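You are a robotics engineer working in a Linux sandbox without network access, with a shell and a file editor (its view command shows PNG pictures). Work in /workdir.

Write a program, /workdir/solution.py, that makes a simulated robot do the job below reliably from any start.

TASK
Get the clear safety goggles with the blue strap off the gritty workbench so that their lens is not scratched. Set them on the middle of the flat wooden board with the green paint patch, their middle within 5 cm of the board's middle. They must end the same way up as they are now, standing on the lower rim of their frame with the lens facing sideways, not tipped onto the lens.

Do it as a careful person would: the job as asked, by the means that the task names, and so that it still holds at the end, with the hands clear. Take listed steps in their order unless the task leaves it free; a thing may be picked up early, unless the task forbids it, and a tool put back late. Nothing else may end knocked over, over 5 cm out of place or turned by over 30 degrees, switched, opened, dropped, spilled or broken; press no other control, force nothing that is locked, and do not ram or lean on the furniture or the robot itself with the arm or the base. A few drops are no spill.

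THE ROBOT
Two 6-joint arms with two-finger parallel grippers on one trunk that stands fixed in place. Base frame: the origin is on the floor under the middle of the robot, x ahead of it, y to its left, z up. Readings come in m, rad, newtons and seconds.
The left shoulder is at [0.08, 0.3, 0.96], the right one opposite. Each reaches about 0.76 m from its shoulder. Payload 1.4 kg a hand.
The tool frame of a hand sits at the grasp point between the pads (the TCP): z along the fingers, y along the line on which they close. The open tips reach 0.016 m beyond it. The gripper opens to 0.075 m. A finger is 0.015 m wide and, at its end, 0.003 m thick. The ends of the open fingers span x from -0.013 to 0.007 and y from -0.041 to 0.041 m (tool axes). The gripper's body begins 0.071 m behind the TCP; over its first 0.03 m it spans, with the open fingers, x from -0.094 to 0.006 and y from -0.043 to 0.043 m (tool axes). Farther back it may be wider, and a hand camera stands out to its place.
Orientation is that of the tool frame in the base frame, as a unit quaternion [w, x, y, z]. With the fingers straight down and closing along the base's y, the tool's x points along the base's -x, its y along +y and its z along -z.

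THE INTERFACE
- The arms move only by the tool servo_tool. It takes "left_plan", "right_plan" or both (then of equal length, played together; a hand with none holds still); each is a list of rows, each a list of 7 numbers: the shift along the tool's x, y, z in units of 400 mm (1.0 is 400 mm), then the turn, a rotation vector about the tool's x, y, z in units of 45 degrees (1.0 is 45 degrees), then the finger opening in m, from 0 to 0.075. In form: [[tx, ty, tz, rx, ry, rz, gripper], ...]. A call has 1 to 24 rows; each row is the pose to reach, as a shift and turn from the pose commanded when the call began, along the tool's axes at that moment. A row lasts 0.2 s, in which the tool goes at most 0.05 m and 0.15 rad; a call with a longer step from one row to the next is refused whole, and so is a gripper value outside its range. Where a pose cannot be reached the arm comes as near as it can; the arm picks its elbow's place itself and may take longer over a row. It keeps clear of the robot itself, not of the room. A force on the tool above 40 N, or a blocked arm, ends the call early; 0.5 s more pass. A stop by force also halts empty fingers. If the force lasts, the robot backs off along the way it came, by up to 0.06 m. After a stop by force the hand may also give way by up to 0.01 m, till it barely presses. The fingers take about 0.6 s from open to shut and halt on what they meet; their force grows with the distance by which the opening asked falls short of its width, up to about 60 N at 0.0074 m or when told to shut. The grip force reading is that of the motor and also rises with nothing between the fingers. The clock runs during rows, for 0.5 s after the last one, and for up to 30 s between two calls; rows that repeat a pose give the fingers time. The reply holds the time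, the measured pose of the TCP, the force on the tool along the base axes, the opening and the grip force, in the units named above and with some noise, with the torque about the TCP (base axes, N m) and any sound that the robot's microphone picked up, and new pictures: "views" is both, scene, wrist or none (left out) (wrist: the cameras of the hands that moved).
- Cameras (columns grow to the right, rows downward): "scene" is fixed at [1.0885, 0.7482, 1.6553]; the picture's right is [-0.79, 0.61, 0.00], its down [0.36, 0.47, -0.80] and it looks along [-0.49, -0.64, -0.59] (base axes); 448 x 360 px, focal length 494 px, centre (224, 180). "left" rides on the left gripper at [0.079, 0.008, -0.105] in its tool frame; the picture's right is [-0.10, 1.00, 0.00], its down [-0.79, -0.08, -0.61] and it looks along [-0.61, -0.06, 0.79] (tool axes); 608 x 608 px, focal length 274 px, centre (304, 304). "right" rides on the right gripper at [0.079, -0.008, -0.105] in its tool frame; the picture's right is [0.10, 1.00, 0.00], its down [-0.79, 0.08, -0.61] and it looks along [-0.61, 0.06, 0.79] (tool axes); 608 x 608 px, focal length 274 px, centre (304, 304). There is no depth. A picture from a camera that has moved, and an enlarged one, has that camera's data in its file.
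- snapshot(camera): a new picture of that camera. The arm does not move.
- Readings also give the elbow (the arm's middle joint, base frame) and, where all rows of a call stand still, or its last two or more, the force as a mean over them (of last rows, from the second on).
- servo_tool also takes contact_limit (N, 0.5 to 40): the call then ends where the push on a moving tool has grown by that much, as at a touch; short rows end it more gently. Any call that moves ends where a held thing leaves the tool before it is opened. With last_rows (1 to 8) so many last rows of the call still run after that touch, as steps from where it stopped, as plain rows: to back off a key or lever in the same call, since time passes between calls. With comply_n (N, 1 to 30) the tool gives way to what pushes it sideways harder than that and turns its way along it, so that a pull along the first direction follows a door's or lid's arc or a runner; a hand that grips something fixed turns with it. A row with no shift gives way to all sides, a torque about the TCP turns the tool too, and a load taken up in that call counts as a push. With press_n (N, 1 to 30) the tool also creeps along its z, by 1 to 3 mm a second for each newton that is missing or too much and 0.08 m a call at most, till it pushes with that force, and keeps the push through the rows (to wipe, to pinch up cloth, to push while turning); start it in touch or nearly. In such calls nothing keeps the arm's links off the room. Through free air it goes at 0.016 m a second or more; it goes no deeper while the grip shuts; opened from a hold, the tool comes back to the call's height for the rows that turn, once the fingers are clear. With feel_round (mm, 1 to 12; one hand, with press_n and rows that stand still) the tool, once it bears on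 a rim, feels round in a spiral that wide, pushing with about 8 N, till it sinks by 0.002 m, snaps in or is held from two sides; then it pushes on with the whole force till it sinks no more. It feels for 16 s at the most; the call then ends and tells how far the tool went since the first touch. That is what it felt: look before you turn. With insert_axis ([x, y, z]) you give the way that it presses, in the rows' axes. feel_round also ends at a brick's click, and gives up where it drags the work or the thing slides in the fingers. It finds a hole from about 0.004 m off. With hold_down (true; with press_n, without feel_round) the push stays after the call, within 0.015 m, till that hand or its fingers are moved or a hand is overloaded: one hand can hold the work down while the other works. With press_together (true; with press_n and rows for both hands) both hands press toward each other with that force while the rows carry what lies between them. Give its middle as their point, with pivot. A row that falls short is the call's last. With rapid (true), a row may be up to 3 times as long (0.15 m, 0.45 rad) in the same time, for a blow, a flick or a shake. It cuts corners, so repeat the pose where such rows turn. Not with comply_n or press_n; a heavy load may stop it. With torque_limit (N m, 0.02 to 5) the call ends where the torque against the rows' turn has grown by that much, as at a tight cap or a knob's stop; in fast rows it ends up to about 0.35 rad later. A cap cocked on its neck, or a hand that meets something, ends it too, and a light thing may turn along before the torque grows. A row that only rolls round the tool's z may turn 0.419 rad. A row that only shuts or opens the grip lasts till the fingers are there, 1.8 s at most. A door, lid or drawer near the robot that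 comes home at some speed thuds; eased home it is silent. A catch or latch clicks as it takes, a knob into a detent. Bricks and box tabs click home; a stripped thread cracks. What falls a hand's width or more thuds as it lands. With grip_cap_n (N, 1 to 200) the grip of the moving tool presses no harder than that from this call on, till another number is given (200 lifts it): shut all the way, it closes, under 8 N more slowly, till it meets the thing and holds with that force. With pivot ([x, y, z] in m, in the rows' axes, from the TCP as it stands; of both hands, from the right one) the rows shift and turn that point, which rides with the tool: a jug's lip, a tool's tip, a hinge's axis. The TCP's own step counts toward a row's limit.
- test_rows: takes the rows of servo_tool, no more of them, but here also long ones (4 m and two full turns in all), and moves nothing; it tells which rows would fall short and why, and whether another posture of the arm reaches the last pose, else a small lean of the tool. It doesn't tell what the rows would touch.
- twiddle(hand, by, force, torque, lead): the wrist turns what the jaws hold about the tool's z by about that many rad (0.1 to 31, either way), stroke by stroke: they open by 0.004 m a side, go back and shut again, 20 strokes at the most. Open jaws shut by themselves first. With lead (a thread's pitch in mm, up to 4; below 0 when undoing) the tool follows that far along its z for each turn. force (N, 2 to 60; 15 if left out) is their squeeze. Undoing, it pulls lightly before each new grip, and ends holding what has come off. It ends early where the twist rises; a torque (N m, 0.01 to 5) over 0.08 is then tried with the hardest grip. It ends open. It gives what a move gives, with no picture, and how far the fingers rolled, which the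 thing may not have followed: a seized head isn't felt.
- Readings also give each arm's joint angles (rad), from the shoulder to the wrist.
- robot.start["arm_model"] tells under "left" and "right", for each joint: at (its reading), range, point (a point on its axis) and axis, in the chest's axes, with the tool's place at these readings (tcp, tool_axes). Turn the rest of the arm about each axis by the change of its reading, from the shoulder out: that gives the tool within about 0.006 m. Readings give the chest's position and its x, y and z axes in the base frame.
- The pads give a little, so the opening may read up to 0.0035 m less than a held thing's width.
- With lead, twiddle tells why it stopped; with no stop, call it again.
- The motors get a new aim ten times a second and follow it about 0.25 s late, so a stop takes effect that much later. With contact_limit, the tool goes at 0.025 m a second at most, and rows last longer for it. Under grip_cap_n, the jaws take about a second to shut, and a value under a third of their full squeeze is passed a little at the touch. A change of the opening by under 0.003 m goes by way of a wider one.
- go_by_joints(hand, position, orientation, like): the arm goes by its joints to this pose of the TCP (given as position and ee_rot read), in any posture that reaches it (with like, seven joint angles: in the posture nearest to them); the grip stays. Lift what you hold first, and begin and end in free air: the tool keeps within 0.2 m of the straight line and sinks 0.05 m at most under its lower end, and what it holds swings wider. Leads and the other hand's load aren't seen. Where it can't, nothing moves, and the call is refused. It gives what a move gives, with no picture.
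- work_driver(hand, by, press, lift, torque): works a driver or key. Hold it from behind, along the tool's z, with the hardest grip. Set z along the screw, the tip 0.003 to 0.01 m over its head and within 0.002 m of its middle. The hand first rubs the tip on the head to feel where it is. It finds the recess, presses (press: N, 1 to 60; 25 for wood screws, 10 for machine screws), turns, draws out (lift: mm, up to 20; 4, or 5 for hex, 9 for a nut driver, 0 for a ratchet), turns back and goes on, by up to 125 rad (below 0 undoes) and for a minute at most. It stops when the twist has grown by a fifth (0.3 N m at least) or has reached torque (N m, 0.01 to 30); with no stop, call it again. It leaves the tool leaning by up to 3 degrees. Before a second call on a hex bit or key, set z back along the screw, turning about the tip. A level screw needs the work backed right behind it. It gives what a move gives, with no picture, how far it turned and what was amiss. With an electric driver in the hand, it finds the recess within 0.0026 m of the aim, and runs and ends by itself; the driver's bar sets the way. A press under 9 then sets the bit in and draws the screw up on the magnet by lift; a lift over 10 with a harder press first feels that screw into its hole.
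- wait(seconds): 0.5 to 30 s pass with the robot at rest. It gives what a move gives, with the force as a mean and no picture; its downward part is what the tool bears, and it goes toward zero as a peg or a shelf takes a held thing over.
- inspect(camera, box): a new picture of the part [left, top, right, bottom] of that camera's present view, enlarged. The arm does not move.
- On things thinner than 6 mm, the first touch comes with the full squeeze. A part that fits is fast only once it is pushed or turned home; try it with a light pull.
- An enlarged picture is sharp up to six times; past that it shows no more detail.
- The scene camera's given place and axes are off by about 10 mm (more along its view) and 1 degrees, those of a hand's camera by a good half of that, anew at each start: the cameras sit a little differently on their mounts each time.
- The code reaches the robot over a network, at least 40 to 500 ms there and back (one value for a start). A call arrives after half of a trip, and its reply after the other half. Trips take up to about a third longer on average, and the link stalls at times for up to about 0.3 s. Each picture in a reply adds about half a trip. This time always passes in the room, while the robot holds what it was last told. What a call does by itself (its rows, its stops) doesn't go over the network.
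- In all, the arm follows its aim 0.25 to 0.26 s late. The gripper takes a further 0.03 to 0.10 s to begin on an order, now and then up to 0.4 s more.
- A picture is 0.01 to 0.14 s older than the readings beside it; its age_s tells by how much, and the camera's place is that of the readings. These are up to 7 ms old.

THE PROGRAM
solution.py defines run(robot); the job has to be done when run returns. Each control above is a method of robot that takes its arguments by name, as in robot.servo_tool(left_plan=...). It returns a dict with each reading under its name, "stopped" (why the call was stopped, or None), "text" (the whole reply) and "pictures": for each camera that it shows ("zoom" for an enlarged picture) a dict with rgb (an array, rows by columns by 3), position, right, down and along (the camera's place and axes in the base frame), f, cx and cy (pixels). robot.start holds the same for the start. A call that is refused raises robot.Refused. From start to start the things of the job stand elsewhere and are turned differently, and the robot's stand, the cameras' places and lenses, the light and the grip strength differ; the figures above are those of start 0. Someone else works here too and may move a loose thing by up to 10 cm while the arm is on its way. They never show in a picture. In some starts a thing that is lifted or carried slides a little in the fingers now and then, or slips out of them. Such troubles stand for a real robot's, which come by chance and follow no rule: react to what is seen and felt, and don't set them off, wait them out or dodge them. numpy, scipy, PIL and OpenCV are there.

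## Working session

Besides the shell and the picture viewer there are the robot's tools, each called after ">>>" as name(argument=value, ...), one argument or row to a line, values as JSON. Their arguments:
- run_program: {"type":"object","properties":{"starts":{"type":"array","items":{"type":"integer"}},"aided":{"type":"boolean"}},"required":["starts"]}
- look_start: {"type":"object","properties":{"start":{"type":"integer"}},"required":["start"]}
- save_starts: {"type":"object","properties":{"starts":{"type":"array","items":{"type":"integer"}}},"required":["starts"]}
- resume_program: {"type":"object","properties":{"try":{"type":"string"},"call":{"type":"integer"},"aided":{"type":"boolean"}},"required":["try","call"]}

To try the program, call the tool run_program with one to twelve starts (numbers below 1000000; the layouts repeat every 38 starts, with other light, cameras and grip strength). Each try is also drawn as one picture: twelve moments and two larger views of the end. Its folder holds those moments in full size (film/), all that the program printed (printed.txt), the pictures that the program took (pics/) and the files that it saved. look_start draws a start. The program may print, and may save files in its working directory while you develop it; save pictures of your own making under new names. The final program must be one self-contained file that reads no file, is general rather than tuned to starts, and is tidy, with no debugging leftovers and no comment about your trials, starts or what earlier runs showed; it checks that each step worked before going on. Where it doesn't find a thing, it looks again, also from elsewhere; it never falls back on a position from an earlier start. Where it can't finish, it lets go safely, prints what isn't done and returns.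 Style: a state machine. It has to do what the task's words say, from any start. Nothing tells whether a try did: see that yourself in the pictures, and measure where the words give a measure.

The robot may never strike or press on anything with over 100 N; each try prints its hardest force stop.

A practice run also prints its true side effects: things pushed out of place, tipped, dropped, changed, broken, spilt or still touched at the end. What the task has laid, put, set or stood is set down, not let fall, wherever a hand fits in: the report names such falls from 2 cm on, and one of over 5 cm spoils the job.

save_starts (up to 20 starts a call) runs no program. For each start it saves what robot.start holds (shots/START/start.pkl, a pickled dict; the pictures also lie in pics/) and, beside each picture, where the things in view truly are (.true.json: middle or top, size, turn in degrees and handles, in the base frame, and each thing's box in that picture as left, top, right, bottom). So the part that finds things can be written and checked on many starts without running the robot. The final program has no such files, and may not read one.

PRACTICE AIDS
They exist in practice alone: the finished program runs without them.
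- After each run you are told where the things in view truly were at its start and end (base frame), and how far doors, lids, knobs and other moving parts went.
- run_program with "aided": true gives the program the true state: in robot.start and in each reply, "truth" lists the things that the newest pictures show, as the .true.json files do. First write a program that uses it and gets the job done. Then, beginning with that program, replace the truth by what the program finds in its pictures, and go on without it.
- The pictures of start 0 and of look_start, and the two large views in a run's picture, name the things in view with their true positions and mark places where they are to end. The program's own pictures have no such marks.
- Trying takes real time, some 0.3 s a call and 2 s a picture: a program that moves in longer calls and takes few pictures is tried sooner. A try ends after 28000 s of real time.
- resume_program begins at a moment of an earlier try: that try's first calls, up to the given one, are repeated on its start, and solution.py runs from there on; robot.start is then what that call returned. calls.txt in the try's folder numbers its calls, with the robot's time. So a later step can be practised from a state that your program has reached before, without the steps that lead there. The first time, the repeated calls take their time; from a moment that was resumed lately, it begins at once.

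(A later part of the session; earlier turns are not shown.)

>>> run_program(
  starts=[0,2,10,11,14,17,20,21,25,37],
  aided=true,
)

```text
start 0: the program ran to its end; ended at 16 s after 9 calls; force stops 0; side effects: none; picture: runs/005_start0/film.png
truly, at the start (base frame, m): safety goggles middle [0.621, -0.104, 0.897], turned 134.0 degrees; old painted board middle [0.541, 0.167, 0.87], turned 6.0 degrees; oilstone middle [0.802, 0.28, 0.876], turned -90.0 degrees; pine block middle [0.805, -0.235, 0.895], turned -90.0 degrees; nail middle [0.805, -0.18, 0.946], slid to 0.0 (shut 0.0, open 0.029)
truly, at the end (base frame, m): safety goggles middle [0.658, -0.04, 0.897], turned 136.0 degrees; old painted board middle [0.541, 0.167, 0.87], turned 6.0 degrees; nail middle [0.805, -0.18, 0.946], slid to 0.0 (shut 0.0, open 0.029); right screw middle [0.805, -0.035, 0.909], turned to 0.0 degrees (shut -1080.0, open 0.0); beech block with a brass plate middle [0.805, 0.005, 0.883], turned -90.0 degrees; pine block middle [0.805, -0.235, 0.895], turned -90.0 degrees; left screw middle [0.805, 0.045, 0.917], turned to -1080.0 degrees (shut -1080.0, open 0.0); left screw thread middle [0.805, 0.045, 0.91], slid to -0.0075 (shut -0.008, open 0.0); mortar lump middle [0.782, -0.353, 0.864], turned -90.0 degrees; centre punch middle [0.898, -0.165, 0.865], turned -66.0 degrees; mortar lump middle [0.763, -0.415, 0.865], turned -40.0 degrees; steel flat bar middle [0.905, 0.005, 0.865], turned -90.0 degrees; brick middle [0.65, -0.03, 0.537], turned -86.0 degrees
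truly, parts that move: nail slides from 0 (shut) to 29 (open) mm: 0 at the start, 0 to 0 on the way, 0 at the end; right screw turns from -1080 (shut) to 0 (open) degrees: 0 at the start, 0 to 0 on the way, 0 at the end; left screw turns from -1080 (shut) to 0 (open) degrees: -1080 at the start, -1080 to -1080 on the way, -1080 at the end; left screw thread slides from -8 (shut) to 0 (open) mm: -7.5 at the start, -7.5 to -7.5 on the way, -7.5 at the end
move right t 1.7 err mm [-1.3 -1.  -0.7] deg [-0.1 -0.  -0.1] F [-3.4, 0.8, -2.2] open 0.0752 0.0 None
move left t 3.6 err mm [-0.3 -0.1 -2.6] deg [ 0.   0.2 -0. ] F [-2.5, -0.2, -2.2] open 0.0747 0.1 None
move left t 6.0 err mm [1.7 2.6 2.7] deg [ 0.5 -0.5  0.2] F [1.7, -0.9, 0.3] open 0.0747 0.0 None
park right t 8.4 err mm [ 3.1 -1.3  2.5] deg [-0.3 -0.2 -0.1] F [2.3, -0.4, 2.1] open 0.0752 0.0 None
over right t 12.8 err mm [-2.5  1.3  1.3] deg [ 0.8  0.  -0. ] F [0.8, 0.1, 0.3] open 0.0752 0.0 None
side right t 15.1 err mm [1.6 0.5 5.3] deg [ 0.3 -0.3  0.5] F [0.0, 0.4, 2.9] open 0.0752 0.1 None

start 2: the program ran to its end; ended at 16 s after 9 calls; force stops 0; side effects: none; picture: runs/005_start2/film.png
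truly, at the start (base frame, m): safety goggles middle [0.484, -0.047, 0.897], turned -36.0 degrees; old painted board middle [0.45, 0.278, 0.87], turned -4.0 degrees; pine block middle [0.655, -0.285, 0.895], turned -90.0 degrees; right screw middle [0.655, -0.085, 0.909], turned to 0.0 degrees (shut -1080.0, open 0.0); oilstone middle [0.652, 0.23, 0.876], turned -90.0 degrees; beech block with a brass plate middle [0.655, -0.045, 0.883], turned -90.0 degrees; left screw thread middle [0.655, -0.005, 0.91], slid to -0.0075 (shut -0.008, open 0.0); left screw middle [0.655, -0.005, 0.917], turned to -1080.0 degrees (shut -1080.0, open 0.0); tool tub middle [0.384, 0.7, 0.902], turned -90.0 degrees; oil can middle [0.5, -0.32, 0.533], turned 70.0 degrees; brick middle [0.5, -0.08, 0.537], turned -86.0 degrees; chalked brick middle [0.73, -0.57, 0.9], turned -90.0 degrees; brick cutting tray middle [0.73, -0.57, 0.882], turned -90.0 degrees; paring chisel middle [0.735, 0.21, 0.87], turned 84.0 degrees; wedge carton middle [0.721, 0.443, 0.918], turned -111.0 degrees; steel flat bar middle [0.755, -0.045, 0.865], turned -90.0 degrees
truly, at the end (base frame, m): safety goggles middle [0.484, -0.047, 0.897], turned -36.0 degrees; old painted board middle [0.45, 0.278, 0.87], turned -4.0 degrees; right screw middle [0.655, -0.085, 0.909], turned to 0.0 degrees (shut -1080.0, open 0.0); left screw middle [0.655, -0.005, 0.917], turned to -1080.0 degrees (shut -1080.0, open 0.0); left screw thread middle [0.655, -0.005, 0.91], slid to -0.0075 (shut -0.008, open 0.0); beech block with a brass plate middle [0.655, -0.045, 0.883], turned -90.0 degrees; tool tub middle [0.384, 0.7, 0.902], turned -90.0 degrees; pine block middle [0.655, -0.285, 0.895], turned -90.0 degrees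; steel flat bar middle [0.755, -0.045, 0.865], turned -90.0 degrees; oilstone middle [0.652, 0.23, 0.876], turned -90.0 degrees; centre punch middle [0.748, -0.215, 0.865], turned -66.0 degrees; brick middle [0.5, -0.08, 0.537], turned -86.0 degrees
truly, parts that move: right screw turns from -1080 (shut) to 0 (open) degrees: 0 at the start, 0 to 0 on the way, 0 at the end; left screw thread slides from -8 (shut) to 0 (open) mm: -7.5 at the start, -7.5 to -7.5 on the way, -7.5 at the end; left screw turns from -1080 (shut) to 0 (open) degrees: -1080 at the start, -1080 to -1080 on the way, -1080 at the end
move right t 1.8 err mm [-0.9 -0.7 -2.7] deg [ 0.1  0.5 -0. ] F [-2.5, 0.4, -0.4] open 0.0749 0.1 None
move left t 3.7 err mm [-1.6 -0.4 -4.4] deg [-0.   0.9  0. ] F [-1.4, 0.6, -4.4] open 0.0751 0.0 None
move left t 5.8 err mm [1.6 1.4 3. ] deg [ 0.4 -0.9  0.2] F [2.7, 0.5, 2.7] open 0.0751 0.2 None
park right t 8.3 err mm [ 3.7 -1.3  2.8] deg [-0.7 -0.4 -0.2] F [4.6, -1.2, 1.9] open 0.0749 0.0 None
over right t 12.9 err mm [-5.4  0.2  0.9] deg [0.8 0.  0.3] F [0.2, -2.3, -2.8] open 0.0749 0.0 None
side right t 15.2 err mm [1.5 1.6 5. ] deg [ 0.3 -0.  -0. ] F [0.5, -0.1, 1.7] open 0.0749 0.0 None

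start 10: the program ran to its end; ended at 12 s after 9 calls; force stops 0; side effects: none; picture: runs/005_start10/film.png
truly, at the start (base frame, m): safety goggles middle [0.551, -0.302, 0.897], turned -89.0 degrees; old painted board middle [0.569, 0.207, 0.87], turned 165.0 degrees; ash tool handle middle [0.413, 0.632, 0.896], turned -78.0 degrees; oak chisel middle [0.538, 0.616, 0.901], turned 21.0 degrees; dark chisel middle [0.383, 0.663, 0.871], turned -85.0 degrees; tool tub middle [0.534, 0.65, 0.902], turned -90.0 degrees; rusty bolster middle [0.562, 0.676, 0.906], turned 178.0 degrees; oilstone middle [0.802, 0.18, 0.876], turned -90.0 degrees; grey bolster middle [0.65, 0.664, 0.914], turned -99.0 degrees
truly, at the end (base frame, m): safety goggles middle [0.551, -0.302, 0.897], turned -89.0 degrees; old painted board middle [0.569, 0.207, 0.87], turned 165.0 degrees; ash tool handle middle [0.413, 0.632, 0.896], turned -78.0 degrees; dark chisel middle [0.383, 0.663, 0.871], turned -85.0 degrees; stubby screwdriver middle [0.441, 0.668, 0.886], turned 97.0 degrees; big screwdriver middle [0.505, 0.542, 0.896], turned -172.0 degrees; nail middle [0.805, -0.28, 0.946], slid to 0.0 (shut 0.0, open 0.029); pine block middle [0.805, -0.335, 0.895], turned -90.0 degrees; wide chisel middle [0.535, 0.596, 0.882], turned 178.0 degrees; bent pin middle [0.815, -0.338, 0.937], turned -90.0 degrees; mortar lump middle [0.763, -0.515, 0.865], turned -40.0 degrees; oak chisel middle [0.538, 0.616, 0.901], turned 21.0 degrees; right screw middle [0.805, -0.135, 0.909], turned to 0.0 degrees (shut -1080.0, open 0.0); long-nose pliers middle [0.516, 0.67, 0.881], turned -146.0 degrees; striped screwdriver middle [0.407, 0.757, 0.93], turned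 175.0 degrees; beech tool handle middle [0.446, 0.729, 0.9], turned -8.0 degrees
truly, parts that move: right screw turns from -1080 (shut) to 0 (open) degrees: 0 at the start, 0 to 0 on the way, 0 at the end; nail slides from 0 (shut) to 29 (open) mm: 0 at the start, 0 to 0 on the way, 0 at the end
move right t 1.6 err mm [ 0.3  1.3 -3.8] deg [ 0.1  0.2 -0. ] F [3.4, -1.1, 0.4] open 0.0748 0.1 None
move left t 3.2 err mm [ 0.   0.7 -0.9] deg [0. 0. 0.] F [-2.9, -0.1, -0.2] open 0.0748 0.0 None
move left t 5.4 err mm [2.3 0.6 3.3] deg [ 0.7 -0.3  0.2] F [2.3, -0.4, 2.5] open 0.0748 0.1 None
park right t 7.4 err mm [-1.  -3.6  3.8] deg [-0.3  0.   0. ] F [1.4, -3.0, 3.8] open 0.0748 0.1 None
over right t 9.5 err mm [-1.1  1.3  1. ] deg [-0.2 -0.3 -0.6] F [-3.8, -0.8, -4.1] open 0.0748 0.1 None
side right t 11.3 err mm [1.4 1.6 1.8] deg [ 0.4 -0.2  0.8] F [0.8, -1.0, 1.2] open 0.0748 0.1 None

start 11: the program ran to its end; ended at 14 s after 9 calls; force stops 0; side effects: none; picture: runs/005_start11/film.png
truly, at the start (base frame, m): safety goggles middle [0.51, -0.077, 0.897], turned -159.0 degrees; old painted board middle [0.513, 0.221, 0.87], turned 11.0 degrees; big screwdriver middle [0.405, 0.542, 0.896], turned -172.0 degrees; pine block middle [0.705, -0.335, 0.895], turned -90.0 degrees; oak chisel middle [0.438, 0.616, 0.901], turned 21.0 degrees; oilstone middle [0.702, 0.18, 0.876], turned -90.0 degrees; ash tool handle middle [0.313, 0.632, 0.896], turned -78.0 degrees; mortar lump middle [0.663, -0.515, 0.865], turned -40.0 degrees; tool tub middle [0.434, 0.65, 0.902], turned -90.0 degrees; stubby screwdriver middle [0.341, 0.668, 0.886], turned 97.0 degrees; beech block with a brass plate middle [0.705, -0.095, 0.883], turned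 -90.0 degrees; wedge carton middle [0.771, 0.393, 0.918], turned -111.0 degrees; left screw thread middle [0.705, -0.055, 0.91], slid to -0.0075 (shut -0.008, open 0.0); left screw middle [0.705, -0.055, 0.917], turned to -1080.0 degrees (shut -1080.0, open 0.0); narrow chisel middle [0.438, 0.7, 0.88], turned -178.0 degrees; paring chisel middle [0.785, 0.16, 0.87], turned 84.0 degrees
truly, at the end (base frame, m): safety goggles middle [0.51, -0.077, 0.897], turned -159.0 degrees; old painted board middle [0.513, 0.221, 0.87], turned 11.0 degrees; ash tool handle middle [0.313, 0.632, 0.896], turned -78.0 degrees; big screwdriver middle [0.405, 0.542, 0.896], turned -172.0 degrees; stubby screwdriver middle [0.341, 0.668, 0.886], turned 97.0 degrees; left screw middle [0.705, -0.055, 0.917], turned to -1080.0 degrees (shut -1080.0, open 0.0); left screw thread middle [0.705, -0.055, 0.91], slid to -0.0075 (shut -0.008, open 0.0); right screw middle [0.705, -0.135, 0.909], turned to 0.0 degrees (shut -1080.0, open 0.0); beech block with a brass plate middle [0.705, -0.095, 0.883], turned -90.0 degrees; oak chisel middle [0.438, 0.616, 0.901], turned 21.0 degrees; tool tub middle [0.434, 0.65, 0.902], turned -90.0 degrees; beech tool handle middle [0.346, 0.729, 0.9], turned -8.0 degrees; nail middle [0.705, -0.28, 0.946], slid to 0.0 (shut 0.0, open 0.029); striped screwdriver middle [0.307, 0.757, 0.93], turned 175.0 degrees; weathered packer middle [0.35, 0.727, 0.874], turned 179.0 degrees; narrow chisel middle [0.438, 0.7, 0.88], turned -178.0 degrees
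truly, parts that move: left screw thread slides from -8 (shut) to 0 (open) mm: -7.5 at the start, -7.5 to -7.5 on the way, -7.5 at the end; left screw turns from -1080 (shut) to 0 (open) degrees: -1080 at the start, -1080 to -1080 on the way, -1080 at the end; nail slides from 0 (shut) to 29 (open) mm: 0 at the start, 0 to 0 on the way, 0 at the end; right screw turns from -1080 (shut) to 0 (open) degrees: 0 at the start, 0 to 0 on the way, 0 at the end
move right t 1.7 err mm [-4.2 -1.  -2.7] deg [ 0.1  0.5 -0. ] F [-3.0, 0.9, -2.8] open 0.0749 0.0 None
move left t 3.4 err mm [-0.9 -0.4 -0.4] deg [ 0.   0.1 -0. ] F [-0.9, 1.5, -1.6] open 0.0751 0.1 None
move left t 5.7 err mm [2.8 2.1 0.1] deg [ 0.6 -0.4  0.1] F [1.9, 0.1, 1.5] open 0.0751 0.0 None
park right t 8.1 err mm [4.1 0.2 3.1] deg [-0.6 -0.3 -0.1] F [1.3, -0.6, 2.6] open 0.0749 0.2 None
over right t 11.6 err mm [-2.4 -0.1 -0.7] deg [0.8 0.  0.5] F [-3.9, -2.8, -3.7] open 0.0749 0.0 None
side right t 13.6 err mm [2.5 0.1 6.6] deg [ 0.2 -0.  -0.1] F [0.4, 0.6, 2.4] open 0.0749 0.0 None

start 14: the program ran to its end; ended at 14 s after 9 calls; force stops 0; side effects: none; picture: runs/005_start14/film.png
truly, at the start (base frame, m): safety goggles middle [0.531, -0.193, 0.897], turned 33.0 degrees; old painted board middle [0.533, 0.166, 0.87], turned 14.0 degrees; pine block middle [0.705, -0.235, 0.895], turned -90.0 degrees; nail middle [0.705, -0.18, 0.946], slid to 0.0 (shut 0.0, open 0.029); mortar lump middle [0.664, -0.586, 0.865], turned 10.0 degrees; sanding block middle [0.795, -0.305, 0.875], turned -88.0 degrees; left screw thread middle [0.705, 0.045, 0.91], slid to -0.0075 (shut -0.008, open 0.0); left screw middle [0.705, 0.045, 0.917], turned to -1080.0 degrees (shut -1080.0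, open 0.0); right screw middle [0.705, -0.035, 0.909], turned to 0.0 degrees (shut -1080.0, open 0.0); centre punch middle [0.798, -0.165, 0.865], turned -66.0 degrees; wedge carton middle [0.771, 0.493, 0.918], turned -111.0 degrees; beech block with a brass plate middle [0.705, 0.005, 0.883], turned -90.0 degrees; oil can middle [0.55, -0.27, 0.533], turned 70.0 degrees; chalked brick middle [0.78, -0.52, 0.9], turned -90.0 degrees; brick cutting tray middle [0.78, -0.52, 0.882], turned -90.0 degrees
truly, at the end (base frame, m): safety goggles middle [0.531, -0.193, 0.897], turned 33.0 degrees; old painted board middle [0.533, 0.166, 0.87], turned 14.0 degrees; nail middle [0.705, -0.18, 0.946], slid to 0.0 (shut 0.0, open 0.029); pine block middle [0.705, -0.235, 0.895], turned -90.0 degrees; bent pin middle [0.715, -0.238, 0.937], turned -90.0 degrees; mortar lump middle [0.682, -0.353, 0.864], turned -90.0 degrees; mortar lump middle [0.663, -0.415, 0.865], turned -40.0 degrees; right screw middle [0.705, -0.035, 0.909], turned to 0.0 degrees (shut -1080.0, open 0.0); beech block with a brass plate middle [0.705, 0.005, 0.883], turned -90.0 degrees; left screw middle [0.705, 0.045, 0.917], turned to -1080.0 degrees (shut -1080.0, open 0.0); left screw thread middle [0.705, 0.045, 0.91], slid to -0.0075 (shut -0.008, open 0.0); centre punch middle [0.798, -0.165, 0.865], turned -66.0 degrees; sanding block middle [0.795, -0.305, 0.875], turned -88.0 degrees
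truly, parts that move: nail slides from 0 (shut) to 29 (open) mm: 0 at the start, 0 to 0 on the way, 0 at the end; left screw thread slides from -8 (shut) to 0 (open) mm: -7.5 at the start, -7.5 to -7.5 on the way, -7.5 at the end; left screw turns from -1080 (shut) to 0 (open) degrees: -1080 at the start, -1080 to -1080 on the way, -1080 at the end; right screw turns from -1080 (shut) to 0 (open) degrees: 0 at the start, 0 to 0 on the way, 0 at the end; vice screw bar turns from 0 (shut) to 200 (open) degrees: 0 at the start, 0 to 0 on the way, 0 at the end
move right t 1.8 err mm [ 0.4 -0.9 -2.3] deg [ 0.  -0.5 -0.1] F [-4.1, -0.8, -3.6] open 0.0749 0.1 None
move left t 3.6 err mm [-1.2 -0.5 -2.9] deg [0.  0.6 0.1] F [-2.7, 0.1, -1.6] open 0.0753 0.0 None
move left t 6.0 err mm [3.  2.9 2.7] deg [ 0.6 -1.1 -0. ] F [1.4, 0.3, 1.4] open 0.0753 0.1 None
park right t 8.4 err mm [ 2.4 -0.7  5.3] deg [-0.5  0.2  0.4] F [1.7, -0.4, 2.8] open 0.0749 0.1 None
over right t 11.7 err mm [-1.1  0.6 -1.8] deg [ 0.6  0.4 -0.7] F [-0.8, -0.8, 1.1] open 0.0749 0.1 None
side right t 13.8 err mm [ 1.  -0.6  5.5] deg [ 0.2 -0.2  0.5] F [0.0, -1.4, 2.8] open 0.0749 0.1 None

start 17: the program ran to its end; ended at 14 s after 9 calls; force stops 0; side effects: none; picture: runs/005_start17/film.png
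truly, at the start (base frame, m): safety goggles middle [0.478, -0.189, 0.897], turned 10.0 degrees; old painted board middle [0.481, 0.059, 0.87], turned 3.0 degrees; oilstone middle [0.652, 0.23, 0.876], turned -90.0 degrees; paring chisel middle [0.735, 0.21, 0.87], turned 84.0 degrees; pine block middle [0.655, -0.285, 0.895], turned -90.0 degrees; wedge carton middle [0.721, 0.443, 0.918], turned -111.0 degrees; left screw thread middle [0.655, -0.005, 0.91], slid to -0.0075 (shut -0.008, open 0.0); left screw middle [0.655, -0.005, 0.917], turned to -1080.0 degrees (shut -1080.0, open 0.0); right screw middle [0.655, -0.085, 0.909], turned to 0.0 degrees (shut -1080.0, open 0.0); marked pine rail middle [0.815, 0.2, 0.88], turned -90.0 degrees; beech block with a brass plate middle [0.655, -0.045, 0.883], turned -90.0 degrees; oil can middle [0.5, -0.32, 0.533], turned 70.0 degrees
truly, at the end (base frame, m): safety goggles middle [0.478, -0.189, 0.897], turned 10.0 degrees; old painted board middle [0.481, 0.059, 0.87], turned 3.0 degrees; nail middle [0.655, -0.23, 0.946], slid to 0.0 (shut 0.0, open 0.029); pine block middle [0.655, -0.285, 0.895], turned -90.0 degrees; right screw middle [0.655, -0.085, 0.909], turned to 0.0 degrees (shut -1080.0, open 0.0); beech block with a brass plate middle [0.655, -0.045, 0.883], turned -90.0 degrees; left screw middle [0.655, -0.005, 0.917], turned to -1080.0 degrees (shut -1080.0, open 0.0); left screw thread middle [0.655, -0.005, 0.91], slid to -0.0075 (shut -0.008, open 0.0); mortar lump middle [0.632, -0.403, 0.864], turned -90.0 degrees; mortar lump middle [0.613, -0.465, 0.865], turned -40.0 degrees; centre punch middle [0.748, -0.215, 0.865], turned -66.0 degrees; steel flat bar middle [0.755, -0.045, 0.865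], turned -90.0 degrees
truly, parts that move: left screw thread slides from -8 (shut) to 0 (open) mm: -7.5 at the start, -7.5 to -7.5 on the way, -7.5 at the end; left screw turns from -1080 (shut) to 0 (open) degrees: -1080 at the start, -1080 to -1080 on the way, -1080 at the end; right screw turns from -1080 (shut) to 0 (open) degrees: 0 at the start, 0 to 0 on the way, 0 at the end; nail slides from 0 (shut) to 29 (open) mm: 0 at the start, 0 to 0 on the way, 0 at the end
move right t 1.7 err mm [ 1.1 -0.3 -2.9] deg [ 0.   0.6 -0.1] F [-1.4, -0.5, -2.2] open 0.0752 0.0 None
move left t 3.5 err mm [-0.6  0.7 -1. ] deg [-0.   0.2  0.1] F [-3.2, -0.1, -1.1] open 0.075 0.0 None
move left t 6.0 err mm [2.8 0.3 2.6] deg [ 0.5 -0.2 -0. ] F [3.9, 0.2, 3.7] open 0.075 0.0 None
park right t 8.0 err mm [ 2.8 -1.1  4.5] deg [-0.6 -0.4 -0.3] F [0.7, -1.0, 1.2] open 0.0752 0.1 None
over right t 11.2 err mm [-5.9  0.6 -4. ] deg [0.3 0.3 0.6] F [-2.4, -1.6, -3.5] open 0.0752 0.0 None
side right t 13.3 err mm [ 3.6 -0.3  4.2] deg [ 0.4 -0.1  0.2] F [1.7, 0.0, 2.1] open 0.0752 0.1 None

start 20: the program ran to its end; ended at 12 s after 9 calls; force stops 0; side effects: none; picture: runs/005_start20/film.png
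truly, at the start (base frame, m): safety goggles middle [0.487, -0.115, 0.897], turned -83.0 degrees; old painted board middle [0.522, 0.127, 0.87], turned -4.0 degrees; pine block middle [0.655, -0.285, 0.895], turned -90.0 degrees; oilstone middle [0.652, 0.23, 0.876], turned -90.0 degrees; right screw middle [0.655, -0.085, 0.909], turned to 0.0 degrees (shut -1080.0, open 0.0); paring chisel middle [0.735, 0.21, 0.87], turned 84.0 degrees; wedge carton middle [0.721, 0.443, 0.918], turned -111.0 degrees; oak chisel middle [0.388, 0.666, 0.901], turned 21.0 degrees; beech block with a brass plate middle [0.655, -0.045, 0.883], turned -90.0 degrees; left screw thread middle [0.655, -0.005, 0.91], slid to -0.0075 (shut -0.008, open 0.0); left screw middle [0.655, -0.005, 0.917], turned to -1080.0 degrees (shut -1080.0, open 0.0); tool tub middle [0.384, 0.7, 0.902], turned -90.0 degrees; rusty bolster middle [0.412, 0.726, 0.906], turned 178.0 degrees; chalked brick middle [0.73, -0.57, 0.9], turned -90.0 degrees; brick cutting tray middle [0.73, -0.57, 0.882], turned -90.0 degrees; marked pine rail middle [0.815, 0.2, 0.88], turned -90.0 degrees
truly, at the end (base frame, m): safety goggles middle [0.462, -0.18, 0.897], turned -77.0 degrees; old painted board middle [0.522, 0.127, 0.87], turned -4.0 degrees; right screw middle [0.655, -0.085, 0.909], turned to 0.0 degrees (shut -1080.0, open 0.0); beech block with a brass plate middle [0.655, -0.045, 0.883], turned -90.0 degrees; left screw middle [0.655, -0.005, 0.917], turned to -1080.0 degrees (shut -1080.0, open 0.0); left screw thread middle [0.655, -0.005, 0.91], slid to -0.0075 (shut -0.008, open 0.0); ash tool handle middle [0.263, 0.682, 0.896], turned -78.0 degrees; pine block middle [0.655, -0.285, 0.895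], turned -90.0 degrees; oak chisel middle [0.388, 0.666, 0.901], turned 21.0 degrees; stubby screwdriver middle [0.291, 0.718, 0.886], turned 97.0 degrees; tool tub middle [0.384, 0.7, 0.902], turned -90.0 degrees; mortar lump middle [0.632, -0.403, 0.864], turned -90.0 degrees; centre punch middle [0.748, -0.215, 0.865], turned -66.0 degrees; rusty bolster middle [0.412, 0.726, 0.906], turned 178.0 degrees; steel flat bar middle [0.755, -0.045, 0.865], turned -90.0 degrees; beech tool handle middle [0.296, 0.779, 0.9], turned -8.0 degrees
truly, parts that move: right screw turns from -1080 (shut) to 0 (open) degrees: 0 at the start, 0 to 0 on the way, 0 at the end; left screw thread slides from -8 (shut) to 0 (open) mm: -7.5 at the start, -7.5 to -7.5 on the way, -7.5 at the end; left screw turns from -1080 (shut) to 0 (open) degrees: -1080 at the start, -1080 to -1080 on the way, -1080 at the end
move right t 1.6 err mm [-1.9 -0.2 -2.8] deg [-0.1  0.3 -0. ] F [-2.0, -0.7, -2.2] open 0.0748 0.1 None
move left t 3.3 err mm [-1.5 -0.3 -1.7] deg [-0.   0.3 -0.1] F [-2.0, 0.5, -2.7] open 0.0749 0.0 None
move left t 5.4 err mm [4.1 0.3 2.2] deg [ 0.5 -0.7  0.4] F [1.4, 0.2, 2.2] open 0.0749 0.0 None
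park right t 7.6 err mm [ 3.  -1.6  3.8] deg [-0.4 -0.3  0. ] F [0.8, 0.2, 0.7] open 0.0748 0.1 None
over right t 10.2 err mm [-2.9  1.9 -2.7] deg [0.8 0.1 0.3] F [-1.4, -2.1, -3.8] open 0.0748 0.0 None
side right t 12.0 err mm [ 3.7 -0.5  5.2] deg [ 0.2 -0.1 -0.1] F [1.8, 1.7, 2.7] open 0.0748 0.0 None

start 21: the program ran to its end; ended at 15 s after 9 calls; force stops 0; side effects: none; picture: runs/005_start21/film.png
truly, at the start (base frame, m): safety goggles middle [0.494, -0.187, 0.897], turned 155.0 degrees; old painted board middle [0.494, 0.287, 0.87], turned 79.0 degrees; pine block middle [0.705, -0.235, 0.895], turned -90.0 degrees; nail middle [0.705, -0.18, 0.946], slid to 0.0 (shut 0.0, open 0.029); mortar lump middle [0.664, -0.586, 0.865], turned 10.0 degrees; sanding block middle [0.795, -0.305, 0.875], turned -88.0 degrees; oilstone middle [0.702, 0.28, 0.876], turned -90.0 degrees; right screw middle [0.705, -0.035, 0.909], turned to 0.0 degrees (shut -1080.0, open 0.0); centre punch middle [0.798, -0.165, 0.865], turned -66.0 degrees; oil can middle [0.55, -0.27, 0.533], turned 70.0 degrees; beech block with a brass plate middle [0.705, 0.005, 0.883], turned -90.0 degrees; chalked brick middle [0.78, -0.52, 0.9], turned -90.0 degrees; brick cutting tray middle [0.78, -0.52, 0.882], turned -90.0 degrees
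truly, at the end (base frame, m): safety goggles middle [0.494, -0.187, 0.897], turned 155.0 degrees; old painted board middle [0.494, 0.287, 0.87], turned 79.0 degrees; nail middle [0.705, -0.18, 0.946], slid to 0.0 (shut 0.0, open 0.029); pine block middle [0.705, -0.235, 0.895], turned -90.0 degrees; bent pin middle [0.715, -0.238, 0.937], turned -90.0 degrees; mortar lump middle [0.682, -0.353, 0.864], turned -90.0 degrees; right screw middle [0.705, -0.035, 0.909], turned to 0.0 degrees (shut -1080.0, open 0.0); mortar lump middle [0.663, -0.415, 0.865], turned -40.0 degrees; beech block with a brass plate middle [0.705, 0.005, 0.883], turned -90.0 degrees; left screw middle [0.705, 0.045, 0.917], turned to -1080.0 degrees (shut -1080.0, open 0.0); centre punch middle [0.798, -0.165, 0.865], turned -66.0 degrees
truly, parts that move: nail slides from 0 (shut) to 29 (open) mm: 0 at the start, 0 to 0 on the way, 0 at the end; right screw turns from -1080 (shut) to 0 (open) degrees: 0 at the start, 0 to 0 on the way, 0 at the end; vice screw bar turns from 0 (shut) to 200 (open) degrees: 0 at the start, 0 to 0 on the way, 0 at the end; left screw turns from -1080 (shut) to 0 (open) degrees: -1080 at the start, -1080 to -1080 on the way, -1080 at the end
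move right t 1.8 err mm [-0.1 -0.4 -1.8] deg [-0.1 -0.1  0. ] F [-3.2, -0.9, -1.8] open 0.0752 0.1 None
move left t 3.7 err mm [-1.8 -0.1 -3.4] deg [-0.1  0.7  0.1] F [-0.2, -1.5, -3.0] open 0.075 0.1 None
move left t 5.7 err mm [3.3 0.1 1.5] deg [ 0.2 -0.5  0.5] F [1.0, -0.8, -1.1] open 0.075 0.0 None
park right t 8.2 err mm [3.2 0.6 2.3] deg [-0.2 -0.1  0.1] F [1.8, -0.2, 1.1] open 0.0752 0.1 None
over right t 11.6 err mm [-4.3 -3.4 -2.4] deg [0.5 0.4 0.1] F [-1.4, -1.6, -3.0] open 0.0752 0.0 None
side right t 13.8 err mm [ 3.8 -0.3  5.9] deg [-0.  -0.5  0.1] F [0.1, -0.2, 1.7] open 0.0752 0.1 None

start 25: the program ran to its end; ended at 14 s after 9 calls; force stops 0; side effects: none; picture: runs/005_start25/film.png
truly, at the start (base frame, m): safety goggles middle [0.518, -0.089, 0.897], turned -70.0 degrees; old painted board middle [0.484, 0.148, 0.87], turned 82.0 degrees; big screwdriver middle [0.405, 0.542, 0.896], turned -172.0 degrees; wide chisel middle [0.435, 0.596, 0.882], turned 178.0 degrees; pine block middle [0.705, -0.335, 0.895], turned -90.0 degrees; oak chisel middle [0.438, 0.616, 0.901], turned 21.0 degrees; oilstone middle [0.702, 0.18, 0.876], turned -90.0 degrees; mortar lump middle [0.663, -0.515, 0.865], turned -40.0 degrees; ash tool handle middle [0.313, 0.632, 0.896], turned -78.0 degrees; orange pliers middle [0.461, 0.644, 0.899], turned -155.0 degrees; right screw middle [0.705, -0.135, 0.909], turned to 0.0 degrees (shut -1080.0, open 0.0); tool tub middle [0.434, 0.65, 0.902], turned -90.0 degrees; stubby screwdriver middle [0.341, 0.668, 0.886], turned 97.0 degrees; beech block with a brass plate middle [0.705, -0.095, 0.883], turned -90.0 degrees; long-nose pliers middle [0.416, 0.67, 0.881], turned -146.0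 degrees; rusty bolster middle [0.462, 0.676, 0.906], turned 178.0 degrees
truly, at the end (base frame, m): safety goggles middle [0.518, -0.089, 0.897], turned -70.0 degrees; old painted board middle [0.484, 0.148, 0.87], turned 82.0 degrees; ash tool handle middle [0.313, 0.632, 0.896], turned -78.0 degrees; big screwdriver middle [0.405, 0.542, 0.896], turned -172.0 degrees; left screw middle [0.705, -0.055, 0.917], turned to -1080.0 degrees (shut -1080.0, open 0.0); left screw thread middle [0.705, -0.055, 0.91], slid to -0.0075 (shut -0.008, open 0.0); right screw middle [0.705, -0.135, 0.909], turned to 0.0 degrees (shut -1080.0, open 0.0); beech block with a brass plate middle [0.705, -0.095, 0.883], turned -90.0 degrees; wide chisel middle [0.435, 0.596, 0.882], turned 178.0 degrees; stubby screwdriver middle [0.341, 0.668, 0.886], turned 97.0 degrees; oak chisel middle [0.438, 0.616, 0.901], turned 21.0 degrees; nail middle [0.705, -0.28, 0.946], slid to 0.0 (shut 0.0, open 0.029); orange pliers middle [0.461, 0.644, 0.899], turned -155.0 degrees; long-nose pliers middle [0.416, 0.67, 0.881], turned -146.0 degrees; tool tub middle [0.434, 0.65, 0.902], turned -90.0 degrees; beech tool handle middle [0.346, 0.729, 0.9], turned -8.0 degrees
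truly, parts that move: right screw turns from -1080 (shut) to 0 (open) degrees: 0 at the start, 0 to 0 on the way, 0 at the end; left screw turns from -1080 (shut) to 0 (open) degrees: -1080 at the start, -1080 to -1080 on the way, -1080 at the end; nail slides from 0 (shut) to 29 (open) mm: 0 at the start, 0 to 0 on the way, 0 at the end; left screw thread slides from -8 (shut) to 0 (open) mm: -7.5 at the start, -7.5 to -7.5 on the way, -7.5 at the end
move right t 1.7 err mm [ 0.   0.1 -5.9] deg [ 0.1  0.3 -0. ] F [-1.7, -0.3, -1.6] open 0.0752 0.1 None
move left t 3.4 err mm [-0.6  0.6 -0.4] deg [-0.  -0.2  0.1] F [-2.8, -0.1, -0.9] open 0.0753 0.1 None
move left t 5.8 err mm [3.9 2.6 2.7] deg [ 0.7 -0.1  0.1] F [1.0, 0.8, 1.9] open 0.0753 0.1 None
park right t 8.1 err mm [ 5.3 -0.3  5.4] deg [-0.5 -0.5  0.1] F [0.4, -0.9, -0.2] open 0.0752 0.1 None
over right t 11.8 err mm [-5.7 -1.8  0.5] deg [1.  0.3 0.1] F [-1.6, -1.9, -4.1] open 0.0752 0.0 None
side right t 13.9 err mm [ 4.8 -0.9  4.5] deg [-0.  -0.2 -0.3] F [0.4, 0.3, 2.5] open 0.0752 0.0 None

start 37: the program ran to its end; ended at 14 s after 9 calls; force stops 0; side effects: none; picture: runs/005_start37/film.png
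truly, at the start (base frame, m): safety goggles middle [0.476, -0.102, 0.897], turned -174.0 degrees; old painted board middle [0.545, 0.233, 0.87], turned -13.0 degrees; pine block middle [0.705, -0.285, 0.895], turned -90.0 degrees; oilstone middle [0.702, 0.23, 0.876], turned -90.0 degrees; right screw middle [0.705, -0.085, 0.909], turned to 0.0 degrees (shut -1080.0, open 0.0); paring chisel middle [0.785, 0.21, 0.87], turned 84.0 degrees; beech block with a brass plate middle [0.705, -0.045, 0.883], turned -90.0 degrees; wedge carton middle [0.771, 0.443, 0.918], turned -111.0 degrees; left screw thread middle [0.705, -0.005, 0.91], slid to -0.0075 (shut -0.008, open 0.0); left screw middle [0.705, -0.005, 0.917], turned to -1080.0 degrees (shut -1080.0, open 0.0)
truly, at the end (base frame, m): safety goggles middle [0.476, -0.102, 0.897], turned -174.0 degrees; old painted board middle [0.545, 0.233, 0.87], turned -13.0 degrees; right screw middle [0.705, -0.085, 0.909], turned to 0.0 degrees (shut -1080.0, open 0.0); beech block with a brass plate middle [0.705, -0.045, 0.883], turned -90.0 degrees; left screw middle [0.705, -0.005, 0.917], turned to -1080.0 degrees (shut -1080.0, open 0.0); left screw thread middle [0.705, -0.005, 0.91], slid to -0.0075 (shut -0.008, open 0.0); pine block middle [0.705, -0.285, 0.895], turned -90.0 degrees; bent pin middle [0.715, -0.288, 0.937], turned -90.0 degrees
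truly, parts that move: right screw turns from -1080 (shut) to 0 (open) degrees: 0 at the start, 0 to 0 on the way, 0 at the end; left screw thread slides from -8 (shut) to 0 (open) mm: -7.5 at the start, -7.5 to -7.5 on the way, -7.5 at the end; left screw turns from -1080 (shut) to 0 (open) degrees: -1080 at the start, -1080 to -1080 on the way, -1080 at the end
move right t 1.7 err mm [-0.7 -0.1 -1.6] deg [0. 0. 0.] F [1.0, 0.3, 0.1] open 0.0751 0.0 None
move left t 3.4 err mm [-0.8  0.  -4.1] deg [ 0.   0.6 -0. ] F [-3.8, -1.0, -3.6] open 0.0752 0.2 None
move left t 5.7 err mm [2.4 1.7 3.1] deg [ 0.7 -0.9  0.1] F [1.4, 1.3, 2.7] open 0.0752 0.1 None
park right t 8.0 err mm [ 1.3 -2.8  2.6] deg [-0.5 -0.1 -0.3] F [3.0, -0.2, 2.0] open 0.0751 0.0 None
over right t 11.4 err mm [-4.6  2.5  0.2] deg [0.8 0.4 0.5] F [-0.9, -3.0, -1.7] open 0.0751 0.1 None
side right t 13.5 err mm [3.5 0.5 3.1] deg [-0.2 -0.4  0.1] F [1.3, -1.2, 2.1] open 0.0751 0.0 None
```

```bash
cd /workdir && python3 - <<'E'
import pickle, numpy as np, cv2
S=[0,2,10,11,14,17,20,21,25,37]
def grid(tag,cam,size,n):
    ims=[]
    for s in S:
        L=pickle.load(open(f'/workdir/runs/005_start{s}/log.pkl','rb'))
        im=[r['pictures'][cam]['rgb'][...,::-1] for t,r in L if t==tag][0]
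        im=cv2.resize(im,size,interpolation=cv2.INTER_AREA); cv2.putText(im,str(s),(5,25),0,0.9,(0,255,255),2); ims.append(im)
    while len(ims)%n: ims.append(np.zeros_like(ims[0]))
    return np.vstack([np.hstack(ims[k:k+n]) for k in range(0,len(ims),n)])
cv2.imwrite('dev/a.png',grid('zoomside','zoom',(450,450),4))
cv2.imwrite('dev/z.png',grid('zoomg','zoom',(448,360),4))
E
```

```text
(no output)
```

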